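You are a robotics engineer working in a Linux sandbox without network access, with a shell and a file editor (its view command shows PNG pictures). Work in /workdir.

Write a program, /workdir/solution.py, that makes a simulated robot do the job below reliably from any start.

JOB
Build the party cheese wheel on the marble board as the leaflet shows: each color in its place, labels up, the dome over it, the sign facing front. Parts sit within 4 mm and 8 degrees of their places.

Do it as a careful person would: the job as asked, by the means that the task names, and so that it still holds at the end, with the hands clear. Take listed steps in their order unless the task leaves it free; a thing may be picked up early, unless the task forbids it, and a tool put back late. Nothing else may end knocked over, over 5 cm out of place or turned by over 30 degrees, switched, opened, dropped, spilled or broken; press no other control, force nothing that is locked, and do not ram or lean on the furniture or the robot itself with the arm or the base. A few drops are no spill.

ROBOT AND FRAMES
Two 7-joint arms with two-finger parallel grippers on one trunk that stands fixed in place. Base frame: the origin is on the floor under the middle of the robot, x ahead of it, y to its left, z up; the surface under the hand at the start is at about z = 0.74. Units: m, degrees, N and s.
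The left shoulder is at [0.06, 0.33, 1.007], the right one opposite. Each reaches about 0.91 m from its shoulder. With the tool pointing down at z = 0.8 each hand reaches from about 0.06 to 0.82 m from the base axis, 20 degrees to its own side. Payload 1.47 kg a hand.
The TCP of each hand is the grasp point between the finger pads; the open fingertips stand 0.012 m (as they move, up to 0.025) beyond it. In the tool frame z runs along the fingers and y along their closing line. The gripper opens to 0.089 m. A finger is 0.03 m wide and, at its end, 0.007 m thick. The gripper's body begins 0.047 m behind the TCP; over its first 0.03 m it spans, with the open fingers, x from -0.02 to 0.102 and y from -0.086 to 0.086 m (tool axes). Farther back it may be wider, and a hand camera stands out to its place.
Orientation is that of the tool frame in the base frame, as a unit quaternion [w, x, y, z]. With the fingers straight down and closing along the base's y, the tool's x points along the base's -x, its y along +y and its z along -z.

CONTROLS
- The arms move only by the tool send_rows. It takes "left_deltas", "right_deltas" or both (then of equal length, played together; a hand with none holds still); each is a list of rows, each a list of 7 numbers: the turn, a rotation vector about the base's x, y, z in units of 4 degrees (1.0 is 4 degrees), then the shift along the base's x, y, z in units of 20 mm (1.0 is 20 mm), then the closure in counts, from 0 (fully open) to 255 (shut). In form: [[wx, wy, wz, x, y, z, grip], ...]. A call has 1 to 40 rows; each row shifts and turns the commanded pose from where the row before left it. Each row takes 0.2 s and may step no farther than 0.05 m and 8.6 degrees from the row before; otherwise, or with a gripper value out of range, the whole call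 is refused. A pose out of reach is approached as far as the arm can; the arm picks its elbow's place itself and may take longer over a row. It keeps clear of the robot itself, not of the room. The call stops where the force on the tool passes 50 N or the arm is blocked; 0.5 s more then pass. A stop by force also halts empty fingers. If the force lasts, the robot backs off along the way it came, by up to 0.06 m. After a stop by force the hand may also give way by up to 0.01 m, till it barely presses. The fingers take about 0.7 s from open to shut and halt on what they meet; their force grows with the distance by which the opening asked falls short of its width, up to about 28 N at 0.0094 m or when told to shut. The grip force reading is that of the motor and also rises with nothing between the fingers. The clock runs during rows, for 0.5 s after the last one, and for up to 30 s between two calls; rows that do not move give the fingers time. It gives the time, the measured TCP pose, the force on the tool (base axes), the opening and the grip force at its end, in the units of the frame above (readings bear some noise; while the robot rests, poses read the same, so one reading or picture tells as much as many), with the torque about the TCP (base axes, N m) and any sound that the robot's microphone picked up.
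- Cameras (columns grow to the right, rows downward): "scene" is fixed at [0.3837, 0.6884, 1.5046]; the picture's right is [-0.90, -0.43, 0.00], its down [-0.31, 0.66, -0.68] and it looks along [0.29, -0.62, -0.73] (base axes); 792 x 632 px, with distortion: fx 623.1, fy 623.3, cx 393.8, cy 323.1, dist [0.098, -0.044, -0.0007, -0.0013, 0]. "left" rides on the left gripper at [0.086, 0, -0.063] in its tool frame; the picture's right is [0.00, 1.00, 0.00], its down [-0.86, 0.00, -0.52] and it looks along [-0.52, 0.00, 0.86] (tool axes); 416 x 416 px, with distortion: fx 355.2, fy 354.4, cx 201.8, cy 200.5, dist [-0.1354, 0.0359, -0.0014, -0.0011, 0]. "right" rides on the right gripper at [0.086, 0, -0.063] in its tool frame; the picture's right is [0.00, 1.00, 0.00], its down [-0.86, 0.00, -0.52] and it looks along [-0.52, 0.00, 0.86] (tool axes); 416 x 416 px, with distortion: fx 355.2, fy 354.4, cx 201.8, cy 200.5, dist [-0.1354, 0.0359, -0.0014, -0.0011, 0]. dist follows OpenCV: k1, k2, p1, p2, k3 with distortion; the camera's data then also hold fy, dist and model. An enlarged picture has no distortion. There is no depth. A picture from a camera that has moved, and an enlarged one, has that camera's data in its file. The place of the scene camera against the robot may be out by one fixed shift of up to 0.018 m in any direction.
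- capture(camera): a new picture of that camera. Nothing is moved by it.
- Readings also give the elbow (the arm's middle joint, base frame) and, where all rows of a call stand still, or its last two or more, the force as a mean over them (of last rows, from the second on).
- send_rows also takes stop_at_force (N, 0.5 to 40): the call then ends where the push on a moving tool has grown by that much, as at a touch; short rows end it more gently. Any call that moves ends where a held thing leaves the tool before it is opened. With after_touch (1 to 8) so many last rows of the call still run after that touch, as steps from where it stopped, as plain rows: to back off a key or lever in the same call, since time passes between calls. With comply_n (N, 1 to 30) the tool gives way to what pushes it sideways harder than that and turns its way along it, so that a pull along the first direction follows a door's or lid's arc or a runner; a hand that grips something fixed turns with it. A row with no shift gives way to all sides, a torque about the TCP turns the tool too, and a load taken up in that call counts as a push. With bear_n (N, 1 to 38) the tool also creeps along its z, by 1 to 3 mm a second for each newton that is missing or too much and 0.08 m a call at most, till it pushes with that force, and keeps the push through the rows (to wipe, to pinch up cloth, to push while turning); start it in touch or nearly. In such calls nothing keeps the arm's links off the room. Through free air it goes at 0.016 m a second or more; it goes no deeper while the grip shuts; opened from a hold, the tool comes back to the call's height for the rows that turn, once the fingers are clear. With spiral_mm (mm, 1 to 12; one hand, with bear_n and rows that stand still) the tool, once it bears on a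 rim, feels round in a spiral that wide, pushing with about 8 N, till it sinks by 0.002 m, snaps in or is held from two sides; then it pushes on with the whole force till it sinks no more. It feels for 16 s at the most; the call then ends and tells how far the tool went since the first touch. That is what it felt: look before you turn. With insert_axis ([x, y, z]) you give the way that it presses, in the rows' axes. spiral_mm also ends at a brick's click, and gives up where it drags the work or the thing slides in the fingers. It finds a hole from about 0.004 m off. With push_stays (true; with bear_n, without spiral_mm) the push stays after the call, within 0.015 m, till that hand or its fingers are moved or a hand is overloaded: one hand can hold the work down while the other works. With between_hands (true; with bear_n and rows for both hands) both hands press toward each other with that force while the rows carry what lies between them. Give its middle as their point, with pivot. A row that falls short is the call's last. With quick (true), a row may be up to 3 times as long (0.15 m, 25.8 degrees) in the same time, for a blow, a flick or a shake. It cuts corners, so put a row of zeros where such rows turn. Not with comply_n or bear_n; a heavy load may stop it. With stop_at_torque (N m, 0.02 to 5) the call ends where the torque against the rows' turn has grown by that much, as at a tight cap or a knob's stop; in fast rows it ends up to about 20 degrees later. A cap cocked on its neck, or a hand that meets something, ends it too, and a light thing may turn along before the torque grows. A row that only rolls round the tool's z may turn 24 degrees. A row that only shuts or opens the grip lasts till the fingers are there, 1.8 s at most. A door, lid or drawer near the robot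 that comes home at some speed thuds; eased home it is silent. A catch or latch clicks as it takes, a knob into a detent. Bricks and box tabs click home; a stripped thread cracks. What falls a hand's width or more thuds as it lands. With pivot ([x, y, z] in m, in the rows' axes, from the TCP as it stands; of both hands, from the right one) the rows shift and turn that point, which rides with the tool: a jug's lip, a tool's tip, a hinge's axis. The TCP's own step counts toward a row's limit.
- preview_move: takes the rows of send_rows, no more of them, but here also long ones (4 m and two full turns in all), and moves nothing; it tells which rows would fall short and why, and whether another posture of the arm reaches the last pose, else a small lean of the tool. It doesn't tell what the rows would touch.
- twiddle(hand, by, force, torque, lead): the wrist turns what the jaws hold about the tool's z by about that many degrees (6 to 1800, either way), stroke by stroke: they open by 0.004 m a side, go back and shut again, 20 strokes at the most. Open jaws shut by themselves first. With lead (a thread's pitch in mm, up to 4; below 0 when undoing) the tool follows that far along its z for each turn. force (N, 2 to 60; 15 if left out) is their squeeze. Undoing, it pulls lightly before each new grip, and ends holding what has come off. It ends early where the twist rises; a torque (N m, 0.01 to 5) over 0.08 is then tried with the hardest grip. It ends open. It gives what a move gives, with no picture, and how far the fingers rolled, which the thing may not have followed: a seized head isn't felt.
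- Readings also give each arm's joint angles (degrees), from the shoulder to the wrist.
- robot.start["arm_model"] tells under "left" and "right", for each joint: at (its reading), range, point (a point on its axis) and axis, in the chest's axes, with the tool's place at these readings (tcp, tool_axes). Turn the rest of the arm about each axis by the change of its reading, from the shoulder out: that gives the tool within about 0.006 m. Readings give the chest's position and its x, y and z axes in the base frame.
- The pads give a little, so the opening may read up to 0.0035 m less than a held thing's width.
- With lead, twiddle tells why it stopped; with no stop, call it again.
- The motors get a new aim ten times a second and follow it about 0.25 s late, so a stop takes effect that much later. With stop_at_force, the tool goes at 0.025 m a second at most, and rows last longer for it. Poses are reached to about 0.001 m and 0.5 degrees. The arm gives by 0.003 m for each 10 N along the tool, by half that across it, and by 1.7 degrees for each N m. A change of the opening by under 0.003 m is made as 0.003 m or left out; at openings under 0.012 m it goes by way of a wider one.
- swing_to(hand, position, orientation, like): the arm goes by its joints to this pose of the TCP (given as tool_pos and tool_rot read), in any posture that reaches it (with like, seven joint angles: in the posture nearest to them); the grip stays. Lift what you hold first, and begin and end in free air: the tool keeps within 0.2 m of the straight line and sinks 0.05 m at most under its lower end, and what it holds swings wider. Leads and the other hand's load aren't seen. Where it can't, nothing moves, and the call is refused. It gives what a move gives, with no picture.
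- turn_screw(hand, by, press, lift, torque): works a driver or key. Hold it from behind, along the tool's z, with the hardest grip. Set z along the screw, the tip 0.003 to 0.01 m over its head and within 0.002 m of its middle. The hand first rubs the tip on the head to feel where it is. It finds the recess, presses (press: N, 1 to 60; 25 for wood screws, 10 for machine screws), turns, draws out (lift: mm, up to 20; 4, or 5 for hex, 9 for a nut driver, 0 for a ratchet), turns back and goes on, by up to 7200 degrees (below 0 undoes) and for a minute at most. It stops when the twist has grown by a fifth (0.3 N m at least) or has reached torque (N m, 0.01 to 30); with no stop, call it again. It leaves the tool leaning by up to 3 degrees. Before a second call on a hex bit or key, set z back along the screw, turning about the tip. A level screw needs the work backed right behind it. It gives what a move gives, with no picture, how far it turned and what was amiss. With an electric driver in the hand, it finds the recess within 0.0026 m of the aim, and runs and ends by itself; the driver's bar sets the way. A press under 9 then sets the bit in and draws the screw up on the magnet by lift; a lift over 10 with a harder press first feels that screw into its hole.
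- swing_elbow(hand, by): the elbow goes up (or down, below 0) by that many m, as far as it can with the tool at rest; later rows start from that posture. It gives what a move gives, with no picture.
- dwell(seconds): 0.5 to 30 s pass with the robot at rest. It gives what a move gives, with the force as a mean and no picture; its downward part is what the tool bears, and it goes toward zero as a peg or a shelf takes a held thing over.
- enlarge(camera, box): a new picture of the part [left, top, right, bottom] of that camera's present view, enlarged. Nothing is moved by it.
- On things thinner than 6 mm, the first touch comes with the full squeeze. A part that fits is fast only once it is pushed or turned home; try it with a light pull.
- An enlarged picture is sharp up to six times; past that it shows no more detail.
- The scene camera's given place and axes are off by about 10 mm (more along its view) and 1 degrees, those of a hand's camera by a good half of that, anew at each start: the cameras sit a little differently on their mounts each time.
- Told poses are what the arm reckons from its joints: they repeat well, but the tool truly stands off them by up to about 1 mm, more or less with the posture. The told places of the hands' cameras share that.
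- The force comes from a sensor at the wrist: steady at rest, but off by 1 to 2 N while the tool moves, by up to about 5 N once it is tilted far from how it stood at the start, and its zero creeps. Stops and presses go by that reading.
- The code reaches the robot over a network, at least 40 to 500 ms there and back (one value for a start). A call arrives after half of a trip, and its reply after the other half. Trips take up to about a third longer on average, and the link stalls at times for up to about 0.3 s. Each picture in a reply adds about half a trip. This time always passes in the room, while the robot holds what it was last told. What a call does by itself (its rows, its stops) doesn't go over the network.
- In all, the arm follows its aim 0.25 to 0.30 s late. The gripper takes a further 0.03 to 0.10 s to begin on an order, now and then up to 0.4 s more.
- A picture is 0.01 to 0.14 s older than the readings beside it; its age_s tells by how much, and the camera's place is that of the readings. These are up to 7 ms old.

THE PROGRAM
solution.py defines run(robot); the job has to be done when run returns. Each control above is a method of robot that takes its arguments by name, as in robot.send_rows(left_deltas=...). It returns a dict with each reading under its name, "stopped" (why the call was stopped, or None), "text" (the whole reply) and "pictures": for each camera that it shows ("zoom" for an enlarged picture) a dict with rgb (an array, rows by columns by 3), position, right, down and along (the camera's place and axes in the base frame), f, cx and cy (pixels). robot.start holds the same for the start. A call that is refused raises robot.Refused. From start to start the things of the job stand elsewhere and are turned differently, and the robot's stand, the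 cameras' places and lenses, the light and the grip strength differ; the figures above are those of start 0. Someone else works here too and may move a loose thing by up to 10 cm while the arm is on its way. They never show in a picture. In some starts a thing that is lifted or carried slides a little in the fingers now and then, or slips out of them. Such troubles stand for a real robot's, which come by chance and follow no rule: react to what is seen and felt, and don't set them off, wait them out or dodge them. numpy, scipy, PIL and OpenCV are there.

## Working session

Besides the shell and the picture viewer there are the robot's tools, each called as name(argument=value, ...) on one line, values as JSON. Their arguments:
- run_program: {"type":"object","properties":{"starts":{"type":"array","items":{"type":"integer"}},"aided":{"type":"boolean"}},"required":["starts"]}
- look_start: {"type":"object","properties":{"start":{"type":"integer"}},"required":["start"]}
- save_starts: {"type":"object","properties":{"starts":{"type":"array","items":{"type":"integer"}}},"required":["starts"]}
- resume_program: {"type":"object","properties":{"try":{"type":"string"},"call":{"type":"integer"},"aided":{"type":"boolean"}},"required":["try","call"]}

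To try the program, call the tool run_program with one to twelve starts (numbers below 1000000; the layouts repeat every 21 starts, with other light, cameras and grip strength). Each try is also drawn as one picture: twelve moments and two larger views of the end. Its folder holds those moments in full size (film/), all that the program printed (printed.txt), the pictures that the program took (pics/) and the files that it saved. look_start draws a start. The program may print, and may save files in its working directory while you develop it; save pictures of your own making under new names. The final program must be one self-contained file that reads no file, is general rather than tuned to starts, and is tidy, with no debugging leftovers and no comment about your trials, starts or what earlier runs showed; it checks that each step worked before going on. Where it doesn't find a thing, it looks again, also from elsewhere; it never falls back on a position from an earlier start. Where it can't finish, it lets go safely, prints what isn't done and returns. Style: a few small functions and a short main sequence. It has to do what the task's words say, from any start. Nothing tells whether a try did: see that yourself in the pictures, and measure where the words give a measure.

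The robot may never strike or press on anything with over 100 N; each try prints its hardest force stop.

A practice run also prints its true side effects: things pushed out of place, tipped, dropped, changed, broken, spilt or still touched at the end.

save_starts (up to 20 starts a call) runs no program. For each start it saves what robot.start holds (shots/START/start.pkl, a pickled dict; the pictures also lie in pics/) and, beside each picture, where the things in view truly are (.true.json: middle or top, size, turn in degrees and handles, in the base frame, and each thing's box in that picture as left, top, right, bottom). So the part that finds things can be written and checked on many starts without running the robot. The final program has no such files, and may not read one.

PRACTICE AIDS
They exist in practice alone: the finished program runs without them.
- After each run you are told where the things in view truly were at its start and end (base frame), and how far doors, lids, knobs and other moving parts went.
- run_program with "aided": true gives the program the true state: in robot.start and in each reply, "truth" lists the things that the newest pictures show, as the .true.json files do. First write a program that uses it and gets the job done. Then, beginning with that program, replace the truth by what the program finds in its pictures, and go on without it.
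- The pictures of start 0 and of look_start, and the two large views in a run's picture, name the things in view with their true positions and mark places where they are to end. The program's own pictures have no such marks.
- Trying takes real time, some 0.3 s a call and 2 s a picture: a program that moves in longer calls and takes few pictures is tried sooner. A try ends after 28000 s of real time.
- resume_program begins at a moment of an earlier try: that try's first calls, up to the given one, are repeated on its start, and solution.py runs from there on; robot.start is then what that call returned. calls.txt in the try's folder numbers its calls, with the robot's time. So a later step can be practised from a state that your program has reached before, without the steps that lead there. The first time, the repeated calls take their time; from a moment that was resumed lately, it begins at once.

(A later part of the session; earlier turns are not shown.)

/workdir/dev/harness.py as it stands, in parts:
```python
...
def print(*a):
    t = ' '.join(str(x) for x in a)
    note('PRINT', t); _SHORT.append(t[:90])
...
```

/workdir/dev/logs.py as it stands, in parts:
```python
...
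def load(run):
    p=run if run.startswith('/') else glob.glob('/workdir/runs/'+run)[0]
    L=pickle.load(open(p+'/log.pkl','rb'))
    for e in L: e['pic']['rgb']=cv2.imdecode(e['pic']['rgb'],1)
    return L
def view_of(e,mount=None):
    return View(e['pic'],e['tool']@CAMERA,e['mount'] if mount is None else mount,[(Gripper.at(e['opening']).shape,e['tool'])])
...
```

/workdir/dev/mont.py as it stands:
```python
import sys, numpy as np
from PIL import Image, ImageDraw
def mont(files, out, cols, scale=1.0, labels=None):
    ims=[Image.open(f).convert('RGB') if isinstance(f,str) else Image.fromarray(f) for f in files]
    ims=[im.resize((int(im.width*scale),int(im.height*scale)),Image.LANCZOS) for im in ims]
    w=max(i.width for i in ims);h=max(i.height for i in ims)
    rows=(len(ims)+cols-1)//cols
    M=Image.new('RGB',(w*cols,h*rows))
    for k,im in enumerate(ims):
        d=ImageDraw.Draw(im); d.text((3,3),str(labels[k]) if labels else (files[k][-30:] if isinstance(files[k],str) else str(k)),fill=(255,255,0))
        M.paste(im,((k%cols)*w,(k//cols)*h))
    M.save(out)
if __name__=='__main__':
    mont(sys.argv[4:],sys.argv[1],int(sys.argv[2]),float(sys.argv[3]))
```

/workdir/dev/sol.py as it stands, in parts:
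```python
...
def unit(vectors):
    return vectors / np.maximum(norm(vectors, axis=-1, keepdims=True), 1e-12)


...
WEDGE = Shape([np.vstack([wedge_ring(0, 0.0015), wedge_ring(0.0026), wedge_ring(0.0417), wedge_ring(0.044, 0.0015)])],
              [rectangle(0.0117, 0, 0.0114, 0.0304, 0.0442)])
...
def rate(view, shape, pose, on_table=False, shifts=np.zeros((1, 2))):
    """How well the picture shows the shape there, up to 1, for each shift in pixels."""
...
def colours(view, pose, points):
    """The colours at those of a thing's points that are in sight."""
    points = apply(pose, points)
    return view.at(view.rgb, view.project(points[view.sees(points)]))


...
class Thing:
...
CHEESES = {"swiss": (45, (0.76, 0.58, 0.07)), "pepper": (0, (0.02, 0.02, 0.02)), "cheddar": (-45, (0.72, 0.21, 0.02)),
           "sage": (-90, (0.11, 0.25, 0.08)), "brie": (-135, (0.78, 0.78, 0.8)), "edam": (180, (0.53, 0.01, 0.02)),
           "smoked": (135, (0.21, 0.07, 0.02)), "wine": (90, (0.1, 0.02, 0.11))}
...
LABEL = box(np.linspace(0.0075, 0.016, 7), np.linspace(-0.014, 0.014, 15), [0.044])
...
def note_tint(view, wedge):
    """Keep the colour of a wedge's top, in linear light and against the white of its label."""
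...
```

View /workdir/dev/m1.png

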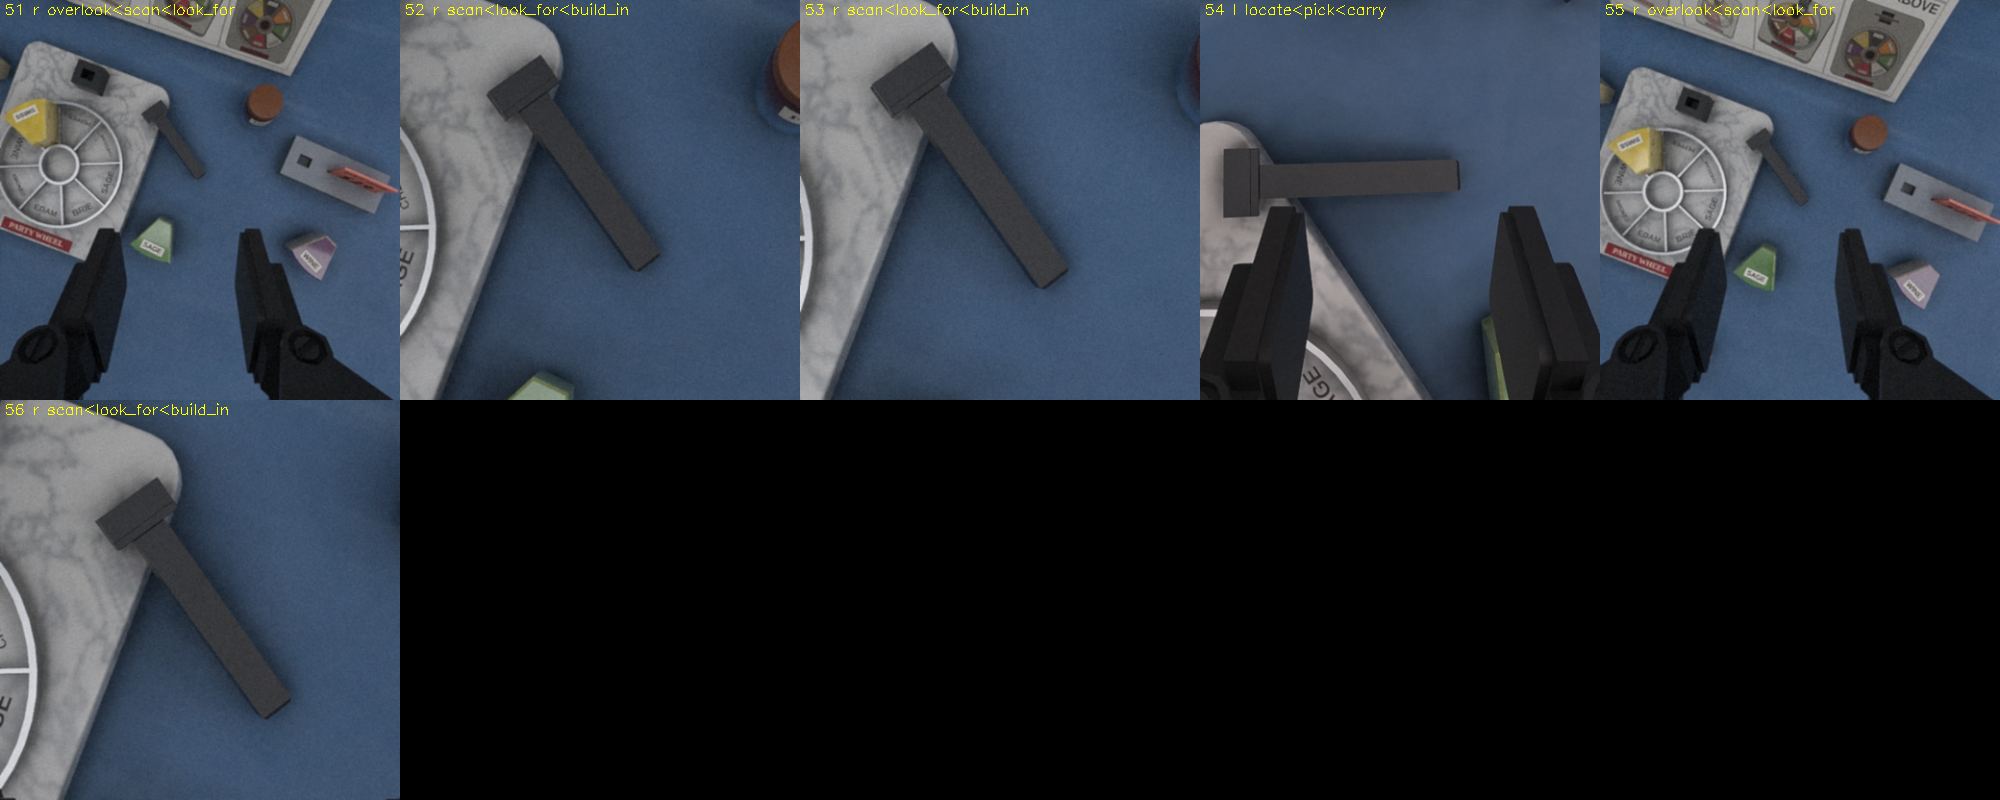

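```bash
cd /workdir/dev && cat > t_tint2.py <<'E'
from logs import *
import sol,sys,pickle
sol.QUIET=True
out=[]
for p in sorted(glob.glob('/workdir/runs/01[6789]*'))[int(sys.argv[1])::2]:
    L=load(p)
    for i,e in enumerate(L[:-1]):
        if e['caller'].startswith(('overlook<scan','scan','locate<pick','locate<close')) and e['truth']:
            v=None
            for n,s,q in L[i+1]['things']:
                if s=='WEDGE' and q[2,3]<.745 and q[2,2]>.95:
                    t=[t for t in e['truth'] if 'piece' in t['name'] and norm(np.array(t['centre'][:2])-q[:2,3])<.01]
                    if not t: continue
                    v=v or view_of(e); w=Thing(n,WEDGE,q)
                    if rate(v,WEDGE,q)[0]<.5: continue
                    note_tint(v,w)
                    if w.tints:
                        lab=colours(v,q,LABEL); lab=lab[np.argsort(-lab.sum(1))[:25]].mean(0)
                        out.append(dict(run=p[-11:],i=i,true=t[0]['name'].split()[0],named=n,tint=w.tints[0],kind=e['caller'][:11],label=lab,sight=unit(v.eye-w.middle)))
pickle.dump(out,open(f'/tmp/tint{sys.argv[1]}.pkl','wb'))
E
python3 t_tint2.py 0 & python3 t_tint2.py 1; wait; cat > t_tint3.py <<'E'
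from sol import *
import pickle
np.set_printoptions(precision=2,suppress=True,linewidth=200)
D=sum((pickle.load(open(f'/tmp/tint{k}.pkl','rb')) for k in (0,1)),[])
names=list(CHEESES); shades=np.linspace(0.3,1.2,19)[:,None]
def mis(t):
    excess=np.array([t])[:,None,None]-shades[...,None]*[CHEESES[n][1] for n in names]; sheen=excess.mean(3).clip(0)
    return (norm(excess-sheen[...,None],axis=3)+0.12*sheen+0.05*np.abs(np.log(shades))).min(1)[0]
print(len(D))
for d in D:
    m=mis(d['tint']); k=names.index(d['true']); o=np.delete(m,k).min()
    if o-m[k]<0.012 or d['named']!=d['true']: print(d['run'],d['i'],d['kind'],d['true'],d['named'],'best',names[m.argmin()],round(m[k],3),round(o,3),d['tint'],d['label'].round(),d['sight'])
E
python3 t_tint3.py
```

```text
939
/016_start1 14 scan<survey brie wedge best brie 0.02 0.13 [0.81 0.82 0.85] [210. 210. 211.] [-0.03  0.39  0.92]
/016_start1 15 scan<survey smoked wedge best smoked 0.018 0.092 [0.32 0.18 0.13] [212. 213. 214.] [0.22 0.15 0.96]
/016_start1 20 scan<survey edam wedge best edam 0.029 0.139 [0.6  0.11 0.13] [229. 226. 226.] [0.13 0.35 0.93]
/016_start1 25 scan<survey swiss wedge best swiss 0.015 0.277 [0.76 0.58 0.09] [234. 227. 219.] [ 0.37 -0.01  0.93]
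/016_start1 26 scan<survey sage wedge best sage 0.015 0.142 [0.16 0.3  0.14] [218. 213. 206.] [ 0.35 -0.23  0.91]
/016_start1 57 locate<clos sage sage best pepper 0.07 0.044 [0.03 0.07 0.02] [183. 178. 172.] [0.44 0.07 0.9 ]
017_start10 14 scan<survey cheddar wedge best cheddar 0.021 0.174 [0.79 0.3  0.1 ] [221. 215. 206.] [ 0.44 -0.15  0.88]
017_start10 15 scan<survey brie wedge best brie 0.013 0.119 [0.78 0.79 0.81] [220. 213. 203.] [0.01 0.42 0.91]
017_start10 18 scan<survey pepper pepper best brie 0.086 0.048 [0.46 0.47 0.5 ] [211. 205. 195.] [0.04 0.35 0.94]
017_start10 20 scan<survey wine wedge best wine 0.028 0.101 [0.23 0.14 0.25] [222. 206. 191.] [-0.31  0.35  0.88]
017_start10 26 scan<survey swiss wedge best swiss 0.01 0.278 [0.76 0.59 0.1 ] [204. 188. 173.] [ 0.43 -0.09  0.9 ]
017_start10 45 locate<clos cheddar cheddar best smoked 0.071 0.021 [0.23 0.07 0.01] [181. 176. 168.] [0.45 0.1  0.89]
017_start10 60 locate<clos brie brie best brie 0.051 0.057 [0.34 0.35 0.37] [162. 159. 151.] [0.37 0.27 0.89]
017_start12 14 scan<survey brie wedge best brie 0.01 0.127 [0.9  0.9  0.92] [245. 223. 200.] [0.47 0.06 0.88]
017_start12 15 scan<survey smoked wedge best smoked 0.013 0.081 [0.28 0.14 0.09] [240. 218. 195.] [-0.02  0.4   0.91]
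017_start12 22 scan<survey swiss wedge best swiss 0.029 0.289 [0.88 0.71 0.23] [226. 216. 199.] [0.11 0.37 0.92]
017_start12 24 overlook<sc wine wine best brie 0.095 0.056 [0.75 0.68 0.74] [209. 199. 189.] [ 0.47 -0.26  0.84]
017_start12 26 scan<survey edam wedge best edam 0.007 0.145 [0.54 0.03 0.04] [230. 220. 204.] [ 0.29 -0.09  0.95]
017_start14 14 scan<survey brie wedge best brie 0.029 0.139 [0.82 0.83 0.87] [221. 225. 229.] [0.42 0.25 0.87]
017_start14 15 scan<survey cheddar wedge best cheddar 0.062 0.181 [1.03 0.57 0.41] [221. 225. 229.] [0.13 0.12 0.98]
017_start14 19 scan<survey pepper wedge best pepper 0.065 0.074 [0.29 0.3  0.33] [236. 241. 245.] [-0.01 -0.06  1.  ]
017_start14 23 scan<survey wine wedge best wine 0.012 0.083 [0.15 0.08 0.17] [210. 206. 203.] [-0.11 -0.1   0.99]
017_start14 31 scan<survey swiss wedge best swiss 0.055 0.309 [1.06 0.9  0.44] [217. 212. 207.] [ 0.09 -0.31  0.95]
017_start14 32 scan<survey edam wedge best edam 0.011 0.142 [0.52 0.03 0.04] [194. 190. 186.] [ 0.27 -0.02  0.96]
017_start14 33 scan<survey sage wedge best sage 0.02 0.147 [0.17 0.32 0.16] [201. 198. 194.] [-0.28  0.09  0.95]
017_start14 83 locate<clos wine wine best pepper 0.055 0.024 [0.03 0.01 0.04] [158. 155. 152.] [ 0.25 -0.04  0.97]
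017_start16 14 scan<survey cheddar wedge best cheddar 0.024 0.173 [0.8  0.31 0.12] [215. 201. 191.] [0.25 0.3  0.92]
017_start16 19 scan<survey pepper wedge best pepper 0.015 0.067 [0.09 0.09 0.1 ] [211. 211. 203.] [-0.06  0.12  0.99]
017_start16 23 scan<survey sage wedge best sage 0.013 0.137 [0.15 0.28 0.13] [207. 207. 199.] [-0.02  0.42  0.91]
017_start16 27 scan<survey swiss wedge best swiss 0.021 0.287 [0.8  0.63 0.13] [209. 208. 199.] [ 0.36 -0.13  0.92]
017_start16 31 scan<survey wine wedge best wine 0.029 0.102 [0.27 0.19 0.29] [231. 230. 223.] [-0.03 -0.24  0.97]
017_start16 44 locate<clos cheddar cheddar best cheddar 0.064 0.066 [0.31 0.08 0.  ] [146. 137. 129.] [ 0.22 -0.54  0.81]
017_start16 49 locate<clos cheddar cheddar best smoked 0.066 0.028 [0.24 0.07 0.  ] [161. 161. 155.] [ 0.45 -0.07  0.89]
017_start16 54 locate<clos sage sage best sage 0.058 0.06 [0.04 0.1  0.02] [163. 163. 156.] [ 0.46 -0.    0.89]
017_start16 59 locate<clos brie brie best pepper 0.074 0.057 [0.26 0.28 0.3 ] [140. 140. 135.] [ 0.32 -0.03  0.95]
017_start18 14 scan<survey smoked wedge best smoked 0.014 0.084 [0.3  0.15 0.11] [214. 207. 195.] [0.32 0.12 0.94]
017_start18 18 scan<survey brie wedge best brie 0.013 0.12 [0.77 0.78 0.81] [227. 221. 208.] [-0.43  0.31  0.85]
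017_start18 21 scan<survey swiss wedge best swiss 0.012 0.285 [0.81 0.63 0.13] [251. 243. 228.] [-0.15  0.44  0.89]
017_start18 22 scan<survey swiss wedge best swiss 0.013 0.283 [0.82 0.63 0.13] [254. 246. 232.] [-0.15  0.44  0.89]
017_start18 28 scan<survey sage wedge best sage 0.003 0.147 [0.11 0.25 0.08] [224. 229. 224.] [0.36 0.07 0.93]
017_start18 29 scan<survey edam wedge best edam 0.007 0.145 [0.56 0.03 0.05] [246. 250. 245.] [0.08 0.12 0.99]
017_start20 16 scan<survey brie wedge best brie 0.023 0.13 [0.78 0.79 0.83] [211. 194. 185.] [-0.26  0.32  0.91]
017_start20 19 scan<survey edam wedge best edam 0.038 0.152 [0.65 0.14 0.18] [236. 215. 205.] [-0.25  0.39  0.88]
017_start20 20 scan<survey cheddar wedge best cheddar 0.017 0.178 [0.78 0.28 0.08] [212. 192. 182.] [-0.01  0.    1.  ]
017_start20 21 scan<survey sage wedge best sage 0.019 0.129 [0.09 0.21 0.06] [205. 188. 178.] [0.04 0.42 0.91]
017_start20 26 scan<survey wine wedge best wine 0.014 0.085 [0.17 0.1  0.19] [217. 210. 202.] [0.41 0.17 0.9 ]
017_start20 28 scan<survey swiss wedge best swiss 0.024 0.292 [0.85 0.68 0.18] [205. 198. 189.] [ 0.46 -0.07  0.88]
017_start20 68 locate<clos wine wine best wine 0.038 0.039 [0.05 0.01 0.05] [141. 137. 132.] [0.51 0.   0.86]
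/018_start0 14 scan<survey smoked wedge best smoked 0.027 0.085 [0.37 0.21 0.16] [192. 184. 173.] [0.06 0.4  0.91]
/018_start0 15 scan<survey cheddar wedge best cheddar 0.019 0.167 [0.76 0.28 0.09] [204. 196. 184.] [ 0.4  -0.15  0.9 ]
/018_start0 16 scan<survey pepper wedge best pepper 0.053 0.08 [0.21 0.21 0.24] [210. 202. 191.] [0.49 0.26 0.83]
/018_start0 17 scan<survey brie wedge best brie 0.014 0.114 [0.77 0.77 0.8 ] [196. 189. 179.] [0.24 0.07 0.97]
/018_start0 21 scan<survey swiss wedge best swiss 0.018 0.277 [0.78 0.6  0.11] [236. 227. 212.] [-0.15  0.5   0.85]
/018_start0 24 scan<survey edam wedge best edam 0.026 0.133 [0.58 0.1  0.12] [211. 201. 189.] [0.24 0.34 0.91]
/018_start0 29 scan<survey wine wedge best wine 0.069 0.115 [0.43 0.35 0.47] [237. 220. 204.] [ 0.2  -0.09  0.98]
/018_start0 64 overlook<sc sage sage best brie 0.109 0.102 [0.62 0.74 0.64] [203. 193. 176.] [ 0.05 -0.4   0.91]
/018_start0 75 overlook<sc sage sage best sage 0.106 0.107 [0.62 0.74 0.64] [201. 192. 175.] [ 0.05 -0.4   0.91]
/018_start0 86 overlook<sc sage sage best sage 0.106 0.109 [0.62 0.74 0.64] [203. 193. 177.] [ 0.05 -0.4   0.91]
/018_start4 14 scan<survey brie wedge best brie 0.034 0.151 [0.88 0.89 0.94] [185. 186. 186.] [0.44 0.08 0.89]
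/018_start4 15 scan<survey smoked wedge best smoked 0.016 0.091 [0.3  0.16 0.11] [202. 202. 202.] [0.02 0.38 0.93]
/018_start4 20 scan<survey wine wedge best wine 0.023 0.097 [0.18 0.1  0.21] [210. 210. 211.] [-0.03  0.56  0.83]
/018_start4 21 scan<survey edam wedge best edam 0.032 0.148 [0.66 0.12 0.15] [211. 209. 209.] [-0.02  0.25  0.97]
/018_start4 27 scan<survey swiss wedge best swiss 0.02 0.283 [0.81 0.64 0.16] [213. 212. 211.] [ 0.23 -0.16  0.96]
/018_start4 28 scan<survey sage wedge best sage 0.016 0.148 [0.18 0.32 0.16] [207. 208. 208.] [0.3  0.21 0.93]
/018_start4 70 overlook<sc sage sage best sage 0.106 0.115 [0.58 0.71 0.61] [194. 199. 196.] [0.12 0.39 0.91]
/018_start4 106 overlook<sc sage sage best brie 0.118 0.116 [0.6  0.74 0.64] [185. 189. 186.] [0.07 0.52 0.85]
/019_start0 14 scan<survey smoked wedge best smoked 0.026 0.086 [0.36 0.21 0.16] [210. 201. 189.] [0.06 0.4  0.91]
/019_start0 15 scan<survey cheddar wedge best cheddar 0.012 0.173 [0.79 0.28 0.09] [190. 182. 171.] [ 0.4  -0.14  0.9 ]
/019_start0 16 scan<survey pepper wedge best pepper 0.081 0.085 [0.31 0.32 0.36] [195. 188. 178.] [0.49 0.26 0.83]
/019_start0 17 scan<survey brie wedge best brie 0.016 0.115 [0.76 0.76 0.79] [186. 179. 169.] [0.24 0.07 0.97]
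/019_start0 21 scan<survey swiss wedge best swiss 0.014 0.28 [0.78 0.6  0.11] [214. 206. 191.] [-0.15  0.5   0.85]
/019_start0 25 scan<survey edam wedge best edam 0.027 0.136 [0.59 0.1  0.12] [205. 195. 184.] [0.24 0.35 0.91]
/019_start0 30 scan<survey wine wedge best wine 0.069 0.117 [0.42 0.34 0.47] [224. 207. 193.] [ 0.2  -0.09  0.98]
/019_start4 14 scan<survey brie wedge best brie 0.03 0.145 [0.89 0.91 0.94] [206. 207. 208.] [0.44 0.08 0.89]
/019_start4 19 scan<survey wine wedge best wine 0.022 0.095 [0.18 0.1  0.2 ] [215. 215. 215.] [-0.03  0.56  0.83]
/019_start4 20 scan<survey edam wedge best edam 0.031 0.149 [0.67 0.12 0.15] [185. 185. 184.] [-0.01  0.25  0.97]
/019_start4 26 scan<survey swiss wedge best swiss 0.026 0.281 [0.79 0.63 0.16] [206. 205. 203.] [ 0.23 -0.16  0.96]
/019_start4 27 scan<survey sage wedge best sage 0.016 0.147 [0.18 0.32 0.16] [215. 216. 216.] [0.3  0.21 0.93]
/019_start7 15 scan<survey brie wedge best brie 0.017 0.119 [0.89 0.88 0.9 ] [249. 242. 229.] [-0.34  0.28  0.9 ]
/019_start7 16 scan<survey cheddar wedge best smoked 0.197 0.159 [1.   0.88 0.73] [255. 249. 234.] [0.03 0.11 0.99]
/019_start7 17 scan<survey pepper wedge best brie 0.126 0.092 [0.59 0.54 0.5 ] [255. 255. 254.] [0.02 0.39 0.92]
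/019_start7 19 overlook<sc pepper pepper best brie 0.063 0.031 [0.48 0.47 0.48] [245. 237. 225.] [ 0.01 -0.31  0.95]
/019_start7 20 scan<survey swiss wedge best swiss 0.02 0.309 [0.86 0.65 0.08] [240. 232. 218.] [0.11 0.47 0.87]
/019_start7 21 scan<survey sage wedge best sage 0.04 0.177 [0.28 0.41 0.22] [254. 254. 243.] [-0.24  0.38  0.89]
/019_start7 25 scan<survey wine wedge best wine 0.032 0.105 [0.23 0.13 0.23] [254. 249. 234.] [-0.02  0.33  0.94]
/019_start7 61 overlook<sc sage sage best sage 0.101 0.102 [0.69 0.78 0.66] [227. 235. 219.] [ 0.07 -0.18  0.98]
/016_start8 14 scan<survey cheddar wedge best cheddar 0.049 0.211 [0.9  0.4  0.17] [223. 216. 204.] [0.5  0.07 0.86]
/016_start8 17 scan<survey smoked wedge best smoked 0.016 0.073 [0.29 0.14 0.08] [250. 243. 232.] [-0.21  0.34  0.92]
/016_start8 20 scan<survey swiss wedge best swiss 0.02 0.297 [0.84 0.66 0.13] [243. 235. 222.] [-0.21  0.43  0.88]
/016_start8 21 scan<survey wine wedge best wine 0.062 0.103 [0.47 0.39 0.5 ] [235. 228. 217.] [0.   0.37 0.93]
/016_start8 22 scan<survey brie wedge best brie 0.021 0.084 [0.69 0.69 0.7 ] [239. 233. 222.] [ 0.08 -0.09  0.99]
/016_start8 27 scan<survey edam wedge best edam 0.025 0.141 [0.63 0.11 0.14] [222. 216. 204.] [-0.18  0.16  0.97]
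/016_start8 30 overlook<sc wine wine best wine 0.07 0.071 [0.61 0.54 0.62] [207. 200. 195.] [ 0.   -0.3   0.95]
017_start11 14 scan<survey cheddar wedge best cheddar 0.035 0.205 [0.83 0.32 0.08] [171. 163. 146.] [0.51 0.15 0.85]
017_start11 15 scan<survey brie wedge best brie 0.034 0.153 [0.96 0.98 1.01] [173. 165. 148.] [0.2  0.18 0.96]
017_start11 18 scan<survey smoked wedge best smoked 0.009 0.075 [0.27 0.12 0.07] [174. 167. 150.] [-0.23  0.34  0.91]
017_start11 21 scan<survey sage wedge best sage 0.016 0.159 [0.19 0.33 0.15] [236. 211. 185.] [0.15 0.15 0.98]
017_start11 25 scan<survey swiss wedge best swiss 0.013 0.275 [0.77 0.59 0.09] [244. 216. 188.] [ 0.42 -0.04  0.91]
017_start11 27 scan<survey edam wedge best edam 0.022 0.131 [0.6  0.1  0.11] [246. 219. 193.] [0.41 0.17 0.89]
017_start11 52 locate<clos brie brie best pepper 0.058 0.041 [0.33 0.33 0.33] [141. 135. 121.] [ 0.42 -0.04  0.91]
017_start11 67 locate<clos wine wine best pepper 0.062 0.022 [0.03 0.   0.03] [158. 139. 121.] [ 0.41 -0.31  0.86]
017_start13 13 scan<survey smoked wedge best smoked 0.101 0.117 [0.67 0.56 0.55] [195. 201. 198.] [0.16 0.34 0.93]
017_start13 17 scan<survey pepper wedge best pepper 0.017 0.068 [0.09 0.09 0.1 ] [187. 193. 190.] [-0.04  0.35  0.94]
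017_start13 20 scan<survey wine wedge best wine 0.046 0.119 [0.31 0.22 0.34] [206. 200. 199.] [0.01 0.4  0.92]
017_start13 27 scan<survey swiss wedge best swiss 0.014 0.28 [0.79 0.63 0.14] [187. 180. 178.] [ 0.25 -0.26  0.93]
017_start13 28 scan<survey swiss wedge best swiss 0.017 0.279 [0.8  0.63 0.15] [201. 194. 192.] [ 0.25 -0.26  0.93]
017_start13 28 scan<survey edam wedge best edam 0.026 0.134 [0.57 0.09 0.11] [207. 199. 198.] [ 0.46 -0.11  0.88]
017_start13 29 scan<survey sage wedge best sage 0.014 0.143 [0.17 0.3  0.14] [208. 203. 201.] [0.41 0.15 0.9 ]
017_start13 68 locate<clos smoked smoked best smoked 0.052 0.052 [0.08 0.03 0.01] [148. 154. 152.] [0.4  0.18 0.9 ]
017_start13 73 locate<clos wine wine best wine 0.037 0.037 [0.05 0.01 0.06] [159. 164. 161.] [0.26 0.1  0.96]
017_start15 15 scan<survey smoked wedge best smoked 0.019 0.083 [0.33 0.17 0.13] [223. 212. 200.] [0.44 0.12 0.89]
017_start15 17 overlook<sc cheddar swiss best cheddar 0.027 0.176 [0.75 0.28 0.08] [249. 231. 214.] [-0.41  0.31  0.86]
017_start15 18 scan<survey pepper wedge best pepper 0.042 0.072 [0.25 0.24 0.26] [254. 247. 233.] [0.1  0.48 0.87]
017_start15 21 scan<survey swiss wedge best swiss 0.021 0.278 [0.78 0.62 0.14] [246. 233. 217.] [0.23 0.38 0.9 ]
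017_start15 25 overlook<sc wine wine best brie 0.129 0.113 [0.59 0.54 0.69] [183. 178. 177.] [ 0.49 -0.31  0.82]
017_start15 27 scan<survey edam wedge best edam 0.023 0.135 [0.58 0.09 0.11] [209. 203. 196.] [ 0.35 -0.18  0.92]
017_start15 28 scan<survey sage wedge best sage 0.01 0.153 [0.11 0.26 0.07] [223. 220. 211.] [0.47 0.12 0.88]
017_start15 63 locate<clos edam edam best edam 0.057 0.064 [0.19 0.01 0.01] [167. 163. 157.] [0.41 0.09 0.91]
017_start17 14 scan<survey cheddar wedge best cheddar 0.014 0.176 [0.75 0.25 0.04] [229. 223. 211.] [ 0.37 -0.02  0.93]
017_start17 15 scan<survey brie wedge best brie 0.085 0.206 [1.1  1.12 1.2 ] [214. 210. 199.] [0.14 0.19 0.97]
017_start17 20 scan<survey swiss wedge best swiss 0.02 0.302 [0.84 0.66 0.13] [235. 229. 217.] [-0.24  0.37  0.9 ]
017_start17 23 scan<survey edam wedge best edam 0.074 0.178 [0.93 0.46 0.49] [240. 233. 221.] [0.1  0.39 0.92]
017_start17 27 scan<survey wine wedge best wine 0.011 0.088 [0.19 0.1  0.2 ] [228. 228. 220.] [ 0.44 -0.06  0.9 ]
017_start17 43 locate<clos cheddar cheddar best smoked 0.063 0.029 [0.24 0.07 0.  ] [186. 180. 168.] [ 0.52 -0.08  0.85]
017_start17 68 locate<clos wine wine best wine 0.034 0.038 [0.05 0.01 0.06] [179. 180. 170.] [0.15 0.21 0.97]
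017_start19 14 scan<survey brie wedge best brie 0.011 0.118 [0.78 0.79 0.81] [232. 229. 221.] [0.26 0.33 0.91]
017_start19 15 scan<survey smoked wedge best smoked 0.017 0.09 [0.32 0.18 0.14] [227. 223. 214.] [ 0.45 -0.18  0.87]
017_start19 20 scan<survey edam wedge best edam 0.02 0.131 [0.58 0.07 0.08] [227. 220. 212.] [-0.2   0.41  0.89]
017_start19 27 scan<survey sage wedge best sage 0.015 0.159 [0.18 0.33 0.16] [227. 222. 213.] [ 0.23 -0.22  0.95]
017_start19 28 scan<survey swiss wedge best swiss 0.013 0.275 [0.75 0.57 0.08] [232. 226. 217.] [0.24 0.04 0.97]
017_start19 38 scan<look_f swiss wedge best swiss 0.06 0.304 [1.01 0.86 0.41] [203. 199. 191.] [ 0.13 -0.16  0.98]
017_start19 72 locate<clos smoked smoked best smoked 0.048 0.059 [0.08 0.03 0.01] [156. 154. 149.] [0.46 0.18 0.87]
017_start19 77 locate<clos wine wine best wine 0.03 0.041 [0.06 0.01 0.06] [185. 183. 175.] [0.27 0.18 0.95]
/017_start9 14 scan<survey cheddar wedge best cheddar 0.025 0.173 [0.8  0.31 0.12] [199. 187. 180.] [0.38 0.29 0.88]
/017_start9 15 scan<survey smoked wedge best smoked 0.004 0.083 [0.21 0.08 0.03] [191. 181. 175.] [0.28 0.09 0.96]
/017_start9 16 scan<survey brie wedge best brie 0.087 0.207 [1.17 1.2  1.26] [199. 189. 182.] [0.1  0.41 0.91]
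/017_start9 20 scan<survey edam wedge best edam 0.113 0.214 [1.   0.54 0.6 ] [191. 180. 174.] [0.08 0.24 0.97]
/017_start9 67 locate<clos smoked smoked best pepper 0.067 0.04 [0.06 0.02 0.  ] [132. 126. 122.] [0.41 0.18 0.89]
/018_start2 16 scan<survey brie wedge best brie 0.015 0.098 [0.81 0.81 0.81] [237. 236. 231.] [-0.13  0.36  0.92]
/018_start2 19 scan<survey edam wedge best edam 0.016 0.133 [0.63 0.08 0.09] [226. 222. 213.] [-0.18  0.49  0.85]
/018_start2 20 scan<survey wine wedge best wine 0.019 0.096 [0.22 0.13 0.23] [226. 223. 212.] [0.15 0.35 0.92]
/018_start2 23 scan<survey sage wedge best sage 0.068 0.147 [0.54 0.69 0.53] [220. 217. 205.] [0.15 0.37 0.92]
/018_start2 88 scan<look_f edam wedge best edam 0.01 0.149 [0.59 0.03 0.05] [214. 211. 201.] [ 0.28 -0.06  0.96]
/018_start6 14 scan<survey smoked wedge best smoked 0.007 0.066 [0.24 0.08 0.03] [220. 216. 208.] [ 0.48 -0.15  0.87]
/018_start6 17 scan<survey brie wedge best brie 0.009 0.102 [0.79 0.79 0.8 ] [245. 242. 234.] [-0.35  0.3   0.89]
/018_start6 18 scan<survey pepper pepper best brie 0.065 0.06 [0.34 0.34 0.37] [234. 231. 224.] [0.   0.36 0.93]
/018_start6 19 overlook<sc pepper pepper best brie 0.065 0.058 [0.37 0.37 0.4 ] [200. 201. 194.] [ 0.   -0.36  0.93]
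/018_start6 20 scan<survey sage wedge best sage 0.021 0.159 [0.25 0.39 0.22] [240. 242. 232.] [-0.37  0.36  0.86]
/018_start6 26 scan<survey swiss wedge best swiss 0.151 0.315 [1.06 1.02 0.66] [211. 213. 203.] [0.49 0.14 0.86]
/019_start3 14 scan<survey cheddar wedge best cheddar 0.022 0.18 [0.8  0.31 0.11] [216. 207. 197.] [ 0.44 -0.14  0.89]
/019_start3 19 scan<survey swiss wedge best swiss 0.021 0.291 [0.85 0.68 0.18] [222. 214. 203.] [-0.23  0.35  0.91]
/019_start3 20 scan<survey pepper pepper best brie 0.094 0.065 [0.43 0.44 0.49] [212. 205. 195.] [0.03 0.26 0.96]
/019_start3 22 scan<survey sage wedge best sage 0.011 0.144 [0.17 0.3  0.14] [231. 223. 211.] [-0.02  0.38  0.93]
/019_start3 23 scan<survey sage wedge best sage 0.01 0.144 [0.16 0.3  0.13] [195. 188. 178.] [-0.02  0.38  0.93]
/019_start3 24 scan<survey sage wedge best sage 0.011 0.143 [0.17 0.3  0.14] [224. 216. 205.] [-0.02  0.38  0.93]
/019_start3 28 scan<survey edam wedge best edam 0.02 0.141 [0.62 0.06 0.08] [254. 237. 219.] [0.42 0.11 0.9 ]
/019_start3 29 scan<survey wine wedge best wine 0.008 0.076 [0.12 0.03 0.12] [254. 240. 222.] [ 0.2  -0.02  0.98]
/019_start3 32 overlook<sc pepper pepper best brie 0.074 0.046 [0.43 0.43 0.46] [242. 227. 212.] [ 0.02 -0.4   0.92]
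/019_start3 93 overlook<sc pepper pepper best brie 0.083 0.063 [0.48 0.44 0.46] [247. 241. 225.] [ 0.02 -0.4   0.92]
/019_start3 95 overlook<sc pepper pepper best brie 0.086 0.051 [0.45 0.46 0.49] [221. 213. 205.] [0.03 0.26 0.96]
/019_start5 17 overlook<sc smoked swiss best smoked 0.008 0.081 [0.26 0.12 0.07] [201. 188. 178.] [-0.35  0.27  0.9 ]
/019_start5 18 scan<survey pepper wedge best pepper 0.008 0.066 [0.07 0.07 0.07] [231. 220. 210.] [-0.15  0.29  0.95]
/019_start5 29 scan<survey edam wedge best edam 0.018 0.137 [0.62 0.1  0.12] [238. 235. 228.] [0.43 0.23 0.87]
/019_start5 30 scan<survey swiss wedge best swiss 0.024 0.301 [0.88 0.69 0.17] [222. 220. 211.] [0.46 0.02 0.89]
/019_start5 31 scan<survey wine wedge best wine 0.014 0.088 [0.18 0.1  0.19] [219. 217. 210.] [ 0.3  -0.2   0.93]
/019_start9 14 scan<survey cheddar wedge best cheddar 0.022 0.171 [0.79 0.31 0.12] [200. 188. 182.] [0.38 0.29 0.88]
/019_start9 15 scan<survey brie wedge best brie 0.088 0.209 [1.18 1.21 1.27] [195. 184. 178.] [0.1  0.41 0.91]
/019_start9 16 scan<survey smoked wedge best smoked 0.005 0.08 [0.22 0.08 0.03] [202. 192. 185.] [0.28 0.09 0.96]
/019_start9 20 scan<survey edam wedge best edam 0.115 0.215 [1.   0.55 0.61] [212. 200. 194.] [0.08 0.24 0.97]
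/019_start9 55 overlook<sc wine wine best brie 0.094 0.088 [0.58 0.52 0.63] [181. 176. 177.] [0.12 0.42 0.9 ]
/019_start9 58 overlook<sc wine wine best brie 0.098 0.09 [0.58 0.52 0.64] [183. 178. 178.] [0.12 0.41 0.91]
/019_start9 61 overlook<sc wine wine best brie 0.089 0.088 [0.57 0.51 0.62] [184. 179. 181.] [0.12 0.4  0.91]
/019_start9 65 overlook<sc wine wine best brie 0.092 0.087 [0.58 0.52 0.64] [169. 165. 166.] [0.12 0.4  0.91]
/019_start9 69 overlook<sc wine wine best brie 0.091 0.087 [0.58 0.52 0.63] [180. 175. 177.] [0.12 0.4  0.91]
/019_start9 73 overlook<sc wine wine best brie 0.093 0.091 [0.58 0.52 0.64] [173. 168. 169.] [0.11 0.4  0.91]
/019_start9 77 overlook<sc wine wine best brie 0.093 0.09 [0.58 0.52 0.64] [169. 163. 164.] [0.11 0.4  0.91]
/019_start9 81 overlook<sc wine wine best brie 0.097 0.09 [0.57 0.52 0.64] [189. 184. 185.] [0.12 0.4  0.91]
/019_start9 85 overlook<sc wine wine best brie 0.096 0.095 [0.58 0.51 0.64] [165. 161. 161.] [0.12 0.4  0.91]
/019_start9 88 overlook<sc wine wine best wine 0.088 0.091 [0.57 0.51 0.63] [173. 168. 169.] [0.11 0.4  0.91]
```

```bash
cd /workdir/dev && cat > t_tint4.py <<'E'
exec(open('t_tint3.py').read().split('print(len(D))')[0])
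R=[]
for d in D:
    if d['kind']=='locate<pick':
        m=mis(d['tint']); k=names.index(d['true']); o=np.delete(m,k); R.append((o.min()-m[k],m[k],d,np.delete(names,k)[o.argmin()]))
R.sort(key=lambda r:r[0]); print(len(R))
for r in R[:14]: print(round(r[0],3),round(r[1],3),r[2]['run'],r[2]['true'],r[3],r[2]['tint'],r[2]['label'].round())
R.sort(key=lambda r:-r[1])
for r in R[:6]: print(round(r[0],3),round(r[1],3),r[2]['run'],r[2]['true'],r[3],r[2]['tint'],r[2]['label'].round())
# joint margin after the survey and after the near look, per run
import collections
G=collections.defaultdict(lambda:collections.defaultdict(list))
for d in D:
    if d['kind'] in('overlook<sc','scan<survey') and d['i']<36: G[d['run']][d['true']].append(mis(d['tint']))
for run,g in G.items():
    out=[]
    for name,f in (('mean',lambda M:M.mean(0)),('wt',lambda M:np.average(M,0,(M.min(1)+.01)**-2))):
        M=np.array([f(np.array(g[n])) if g[n] else np.zeros(8) for n in names])
        sw=min((M[i,j]+M[j,i]-M[i,i]-M[j,j],names[i],names[j]) for i in range(8) for j in range(i))
        own=min((np.delete(M[i],i).min()-M[i,i],names[i]) for i in range(8))
        out.append(f"{name}: swap {sw[0]:.3f} {sw[1]}/{sw[2]} own {own[0]:.3f} {own[1]}")
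    print(run,[len(g[n]) for n in names],*out)
E
python3 t_tint4.py
```

```text
150
0.033 0.035 017_start10 pepper brie [0.23 0.23 0.24] [167. 155. 145.]
0.04 0.016 /017_start9 wine pepper [0.07 0.01 0.08] [162. 160. 157.]
0.04 0.016 017_start14 wine pepper [0.07 0.01 0.08] [174. 171. 169.]
0.04 0.016 017_start11 wine pepper [0.08 0.02 0.08] [171. 163. 145.]
0.042 0.015 /016_start8 wine pepper [0.08 0.02 0.09] [213. 206. 195.]
0.043 0.015 017_start11 wine pepper [0.08 0.02 0.09] [197. 174. 151.]
0.044 0.015 017_start16 wine pepper [0.08 0.02 0.09] [184. 173. 163.]
0.044 0.014 017_start17 wine pepper [0.08 0.02 0.08] [212. 213. 202.]
0.047 0.014 017_start13 wine pepper [0.08 0.02 0.09] [168. 173. 170.]
0.048 0.012 017_start20 wine pepper [0.08 0.02 0.09] [190. 184. 177.]
0.053 0.01 /016_start1 wine pepper [0.08 0.02 0.09] [196. 191. 186.]
0.053 0.024 017_start11 brie pepper [0.6  0.6  0.61] [168. 160. 143.]
0.059 0.006 017_start18 pepper wine [0.05 0.05 0.05] [208. 201. 190.]
0.059 0.008 017_start12 wine pepper [0.09 0.02 0.1 ] [230. 207. 185.]
0.183 0.041 /019_start9 swiss cheddar [0.6  0.44 0.04] [182. 173. 167.]
0.207 0.038 /019_start9 swiss cheddar [0.68 0.5  0.04] [169. 160. 155.]
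0.195 0.036 /019_start7 swiss cheddar [0.59 0.44 0.04] [215. 213. 201.]
0.033 0.035 017_start10 pepper brie [0.23 0.23 0.24] [167. 155. 145.]
0.102 0.035 017_start18 edam cheddar [0.58 0.12 0.15] [204. 207. 202.]
0.203 0.035 /017_start9 swiss cheddar [0.66 0.48 0.05] [172. 163. 159.]
/016_start1 [3, 3, 2, 2, 2, 2, 3, 2] mean: swap 0.125 wine/pepper own 0.055 pepper wt: swap 0.129 wine/pepper own 0.059 pepper
017_start10 [3, 2, 2, 2, 2, 2, 2, 4] mean: swap 0.096 brie/pepper own -0.006 pepper wt: swap 0.087 brie/pepper own -0.016 pepper
017_start12 [3, 3, 2, 1, 2, 2, 2, 3] mean: swap 0.118 wine/pepper own 0.054 pepper wt: swap 0.126 wine/pepper own 0.055 pepper
017_start14 [2, 1, 1, 1, 6, 2, 1, 2] mean: swap 0.094 wine/pepper own 0.009 pepper wt: swap 0.096 wine/pepper own 0.009 pepper
017_start16 [2, 1, 3, 3, 2, 1, 2, 1] mean: swap 0.125 wine/pepper own 0.052 pepper wt: swap 0.125 wine/pepper own 0.052 pepper
017_start18 [4, 5, 1, 2, 2, 1, 3, 2] mean: swap 0.124 wine/pepper own 0.050 pepper wt: swap 0.126 wine/pepper own 0.050 pepper
017_start20 [2, 2, 2, 2, 3, 4, 2, 2] mean: swap 0.126 wine/pepper own 0.052 pepper wt: swap 0.124 wine/pepper own 0.052 pepper
/018_start0 [3, 2, 2, 3, 2, 4, 2, 4] mean: swap 0.113 wine/pepper own 0.042 pepper wt: swap 0.129 wine/pepper own 0.053 pepper
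/018_start4 [2, 3, 1, 3, 2, 2, 2, 3] mean: swap 0.125 wine/pepper own 0.046 pepper wt: swap 0.126 wine/pepper own 0.047 pepper
/019_start0 [3, 2, 2, 2, 2, 3, 2, 3] mean: swap 0.105 wine/pepper own 0.035 pepper wt: swap 0.130 wine/pepper own 0.052 pepper
/019_start4 [2, 3, 1, 3, 2, 2, 2, 3] mean: swap 0.127 wine/pepper own 0.048 pepper wt: swap 0.128 wine/pepper own 0.049 pepper
/019_start7 [2, 2, 1, 4, 2, 2, 1, 3] mean: swap 0.006 smoked/cheddar own -0.038 cheddar wt: swap 0.006 smoked/cheddar own -0.038 cheddar
/016_start8 [4, 2, 2, 1, 1, 1, 3, 3] mean: swap 0.122 wine/pepper own 0.028 wine wt: swap 0.123 wine/pepper own 0.030 wine
017_start11 [2, 2, 3, 1, 2, 2, 2, 2] mean: swap 0.128 wine/pepper own 0.054 pepper wt: swap 0.126 wine/pepper own 0.054 pepper
017_start13 [4, 2, 1, 2, 1, 2, 2, 2] mean: swap 0.127 wine/pepper own 0.053 pepper wt: swap 0.127 wine/pepper own 0.053 pepper
017_start15 [2, 2, 2, 2, 2, 3, 2, 3] mean: swap 0.112 wine/pepper own 0.044 pepper wt: swap 0.122 wine/pepper own 0.048 pepper
017_start17 [5, 3, 2, 2, 2, 3, 2, 2] mean: swap 0.133 wine/pepper own 0.057 pepper wt: swap 0.134 wine/pepper own 0.058 pepper
017_start19 [3, 2, 2, 3, 3, 3, 2, 2] mean: swap 0.126 wine/pepper own 0.053 pepper wt: swap 0.128 wine/pepper own 0.053 pepper
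/017_start9 [1, 2, 4, 2, 3, 2, 3, 2] mean: swap 0.136 wine/pepper own 0.065 pepper wt: swap 0.137 wine/pepper own 0.068 pepper
/018_start2 [1, 2, 3, 3, 2, 5, 2, 3] mean: swap 0.129 wine/pepper own 0.056 pepper wt: swap 0.131 wine/pepper own 0.057 pepper
/018_start6 [2, 2, 2, 5, 2, 3, 2, 2] mean: swap 0.080 brie/pepper own -0.007 pepper wt: swap 0.083 brie/pepper own -0.007 pepper
/019_start3 [4, 2, 2, 5, 2, 3, 2, 2] mean: swap 0.092 brie/pepper own -0.029 pepper wt: swap 0.091 brie/pepper own -0.029 pepper
/019_start5 [2, 2, 1, 2, 2, 2, 2, 3] mean: swap 0.135 wine/pepper own 0.060 pepper wt: swap 0.136 wine/pepper own 0.061 pepper
/019_start9 [1, 2, 4, 3, 3, 2, 3, 3] mean: swap 0.137 wine/pepper own 0.065 pepper wt: swap 0.139 wine/pepper own 0.068 pepper
```

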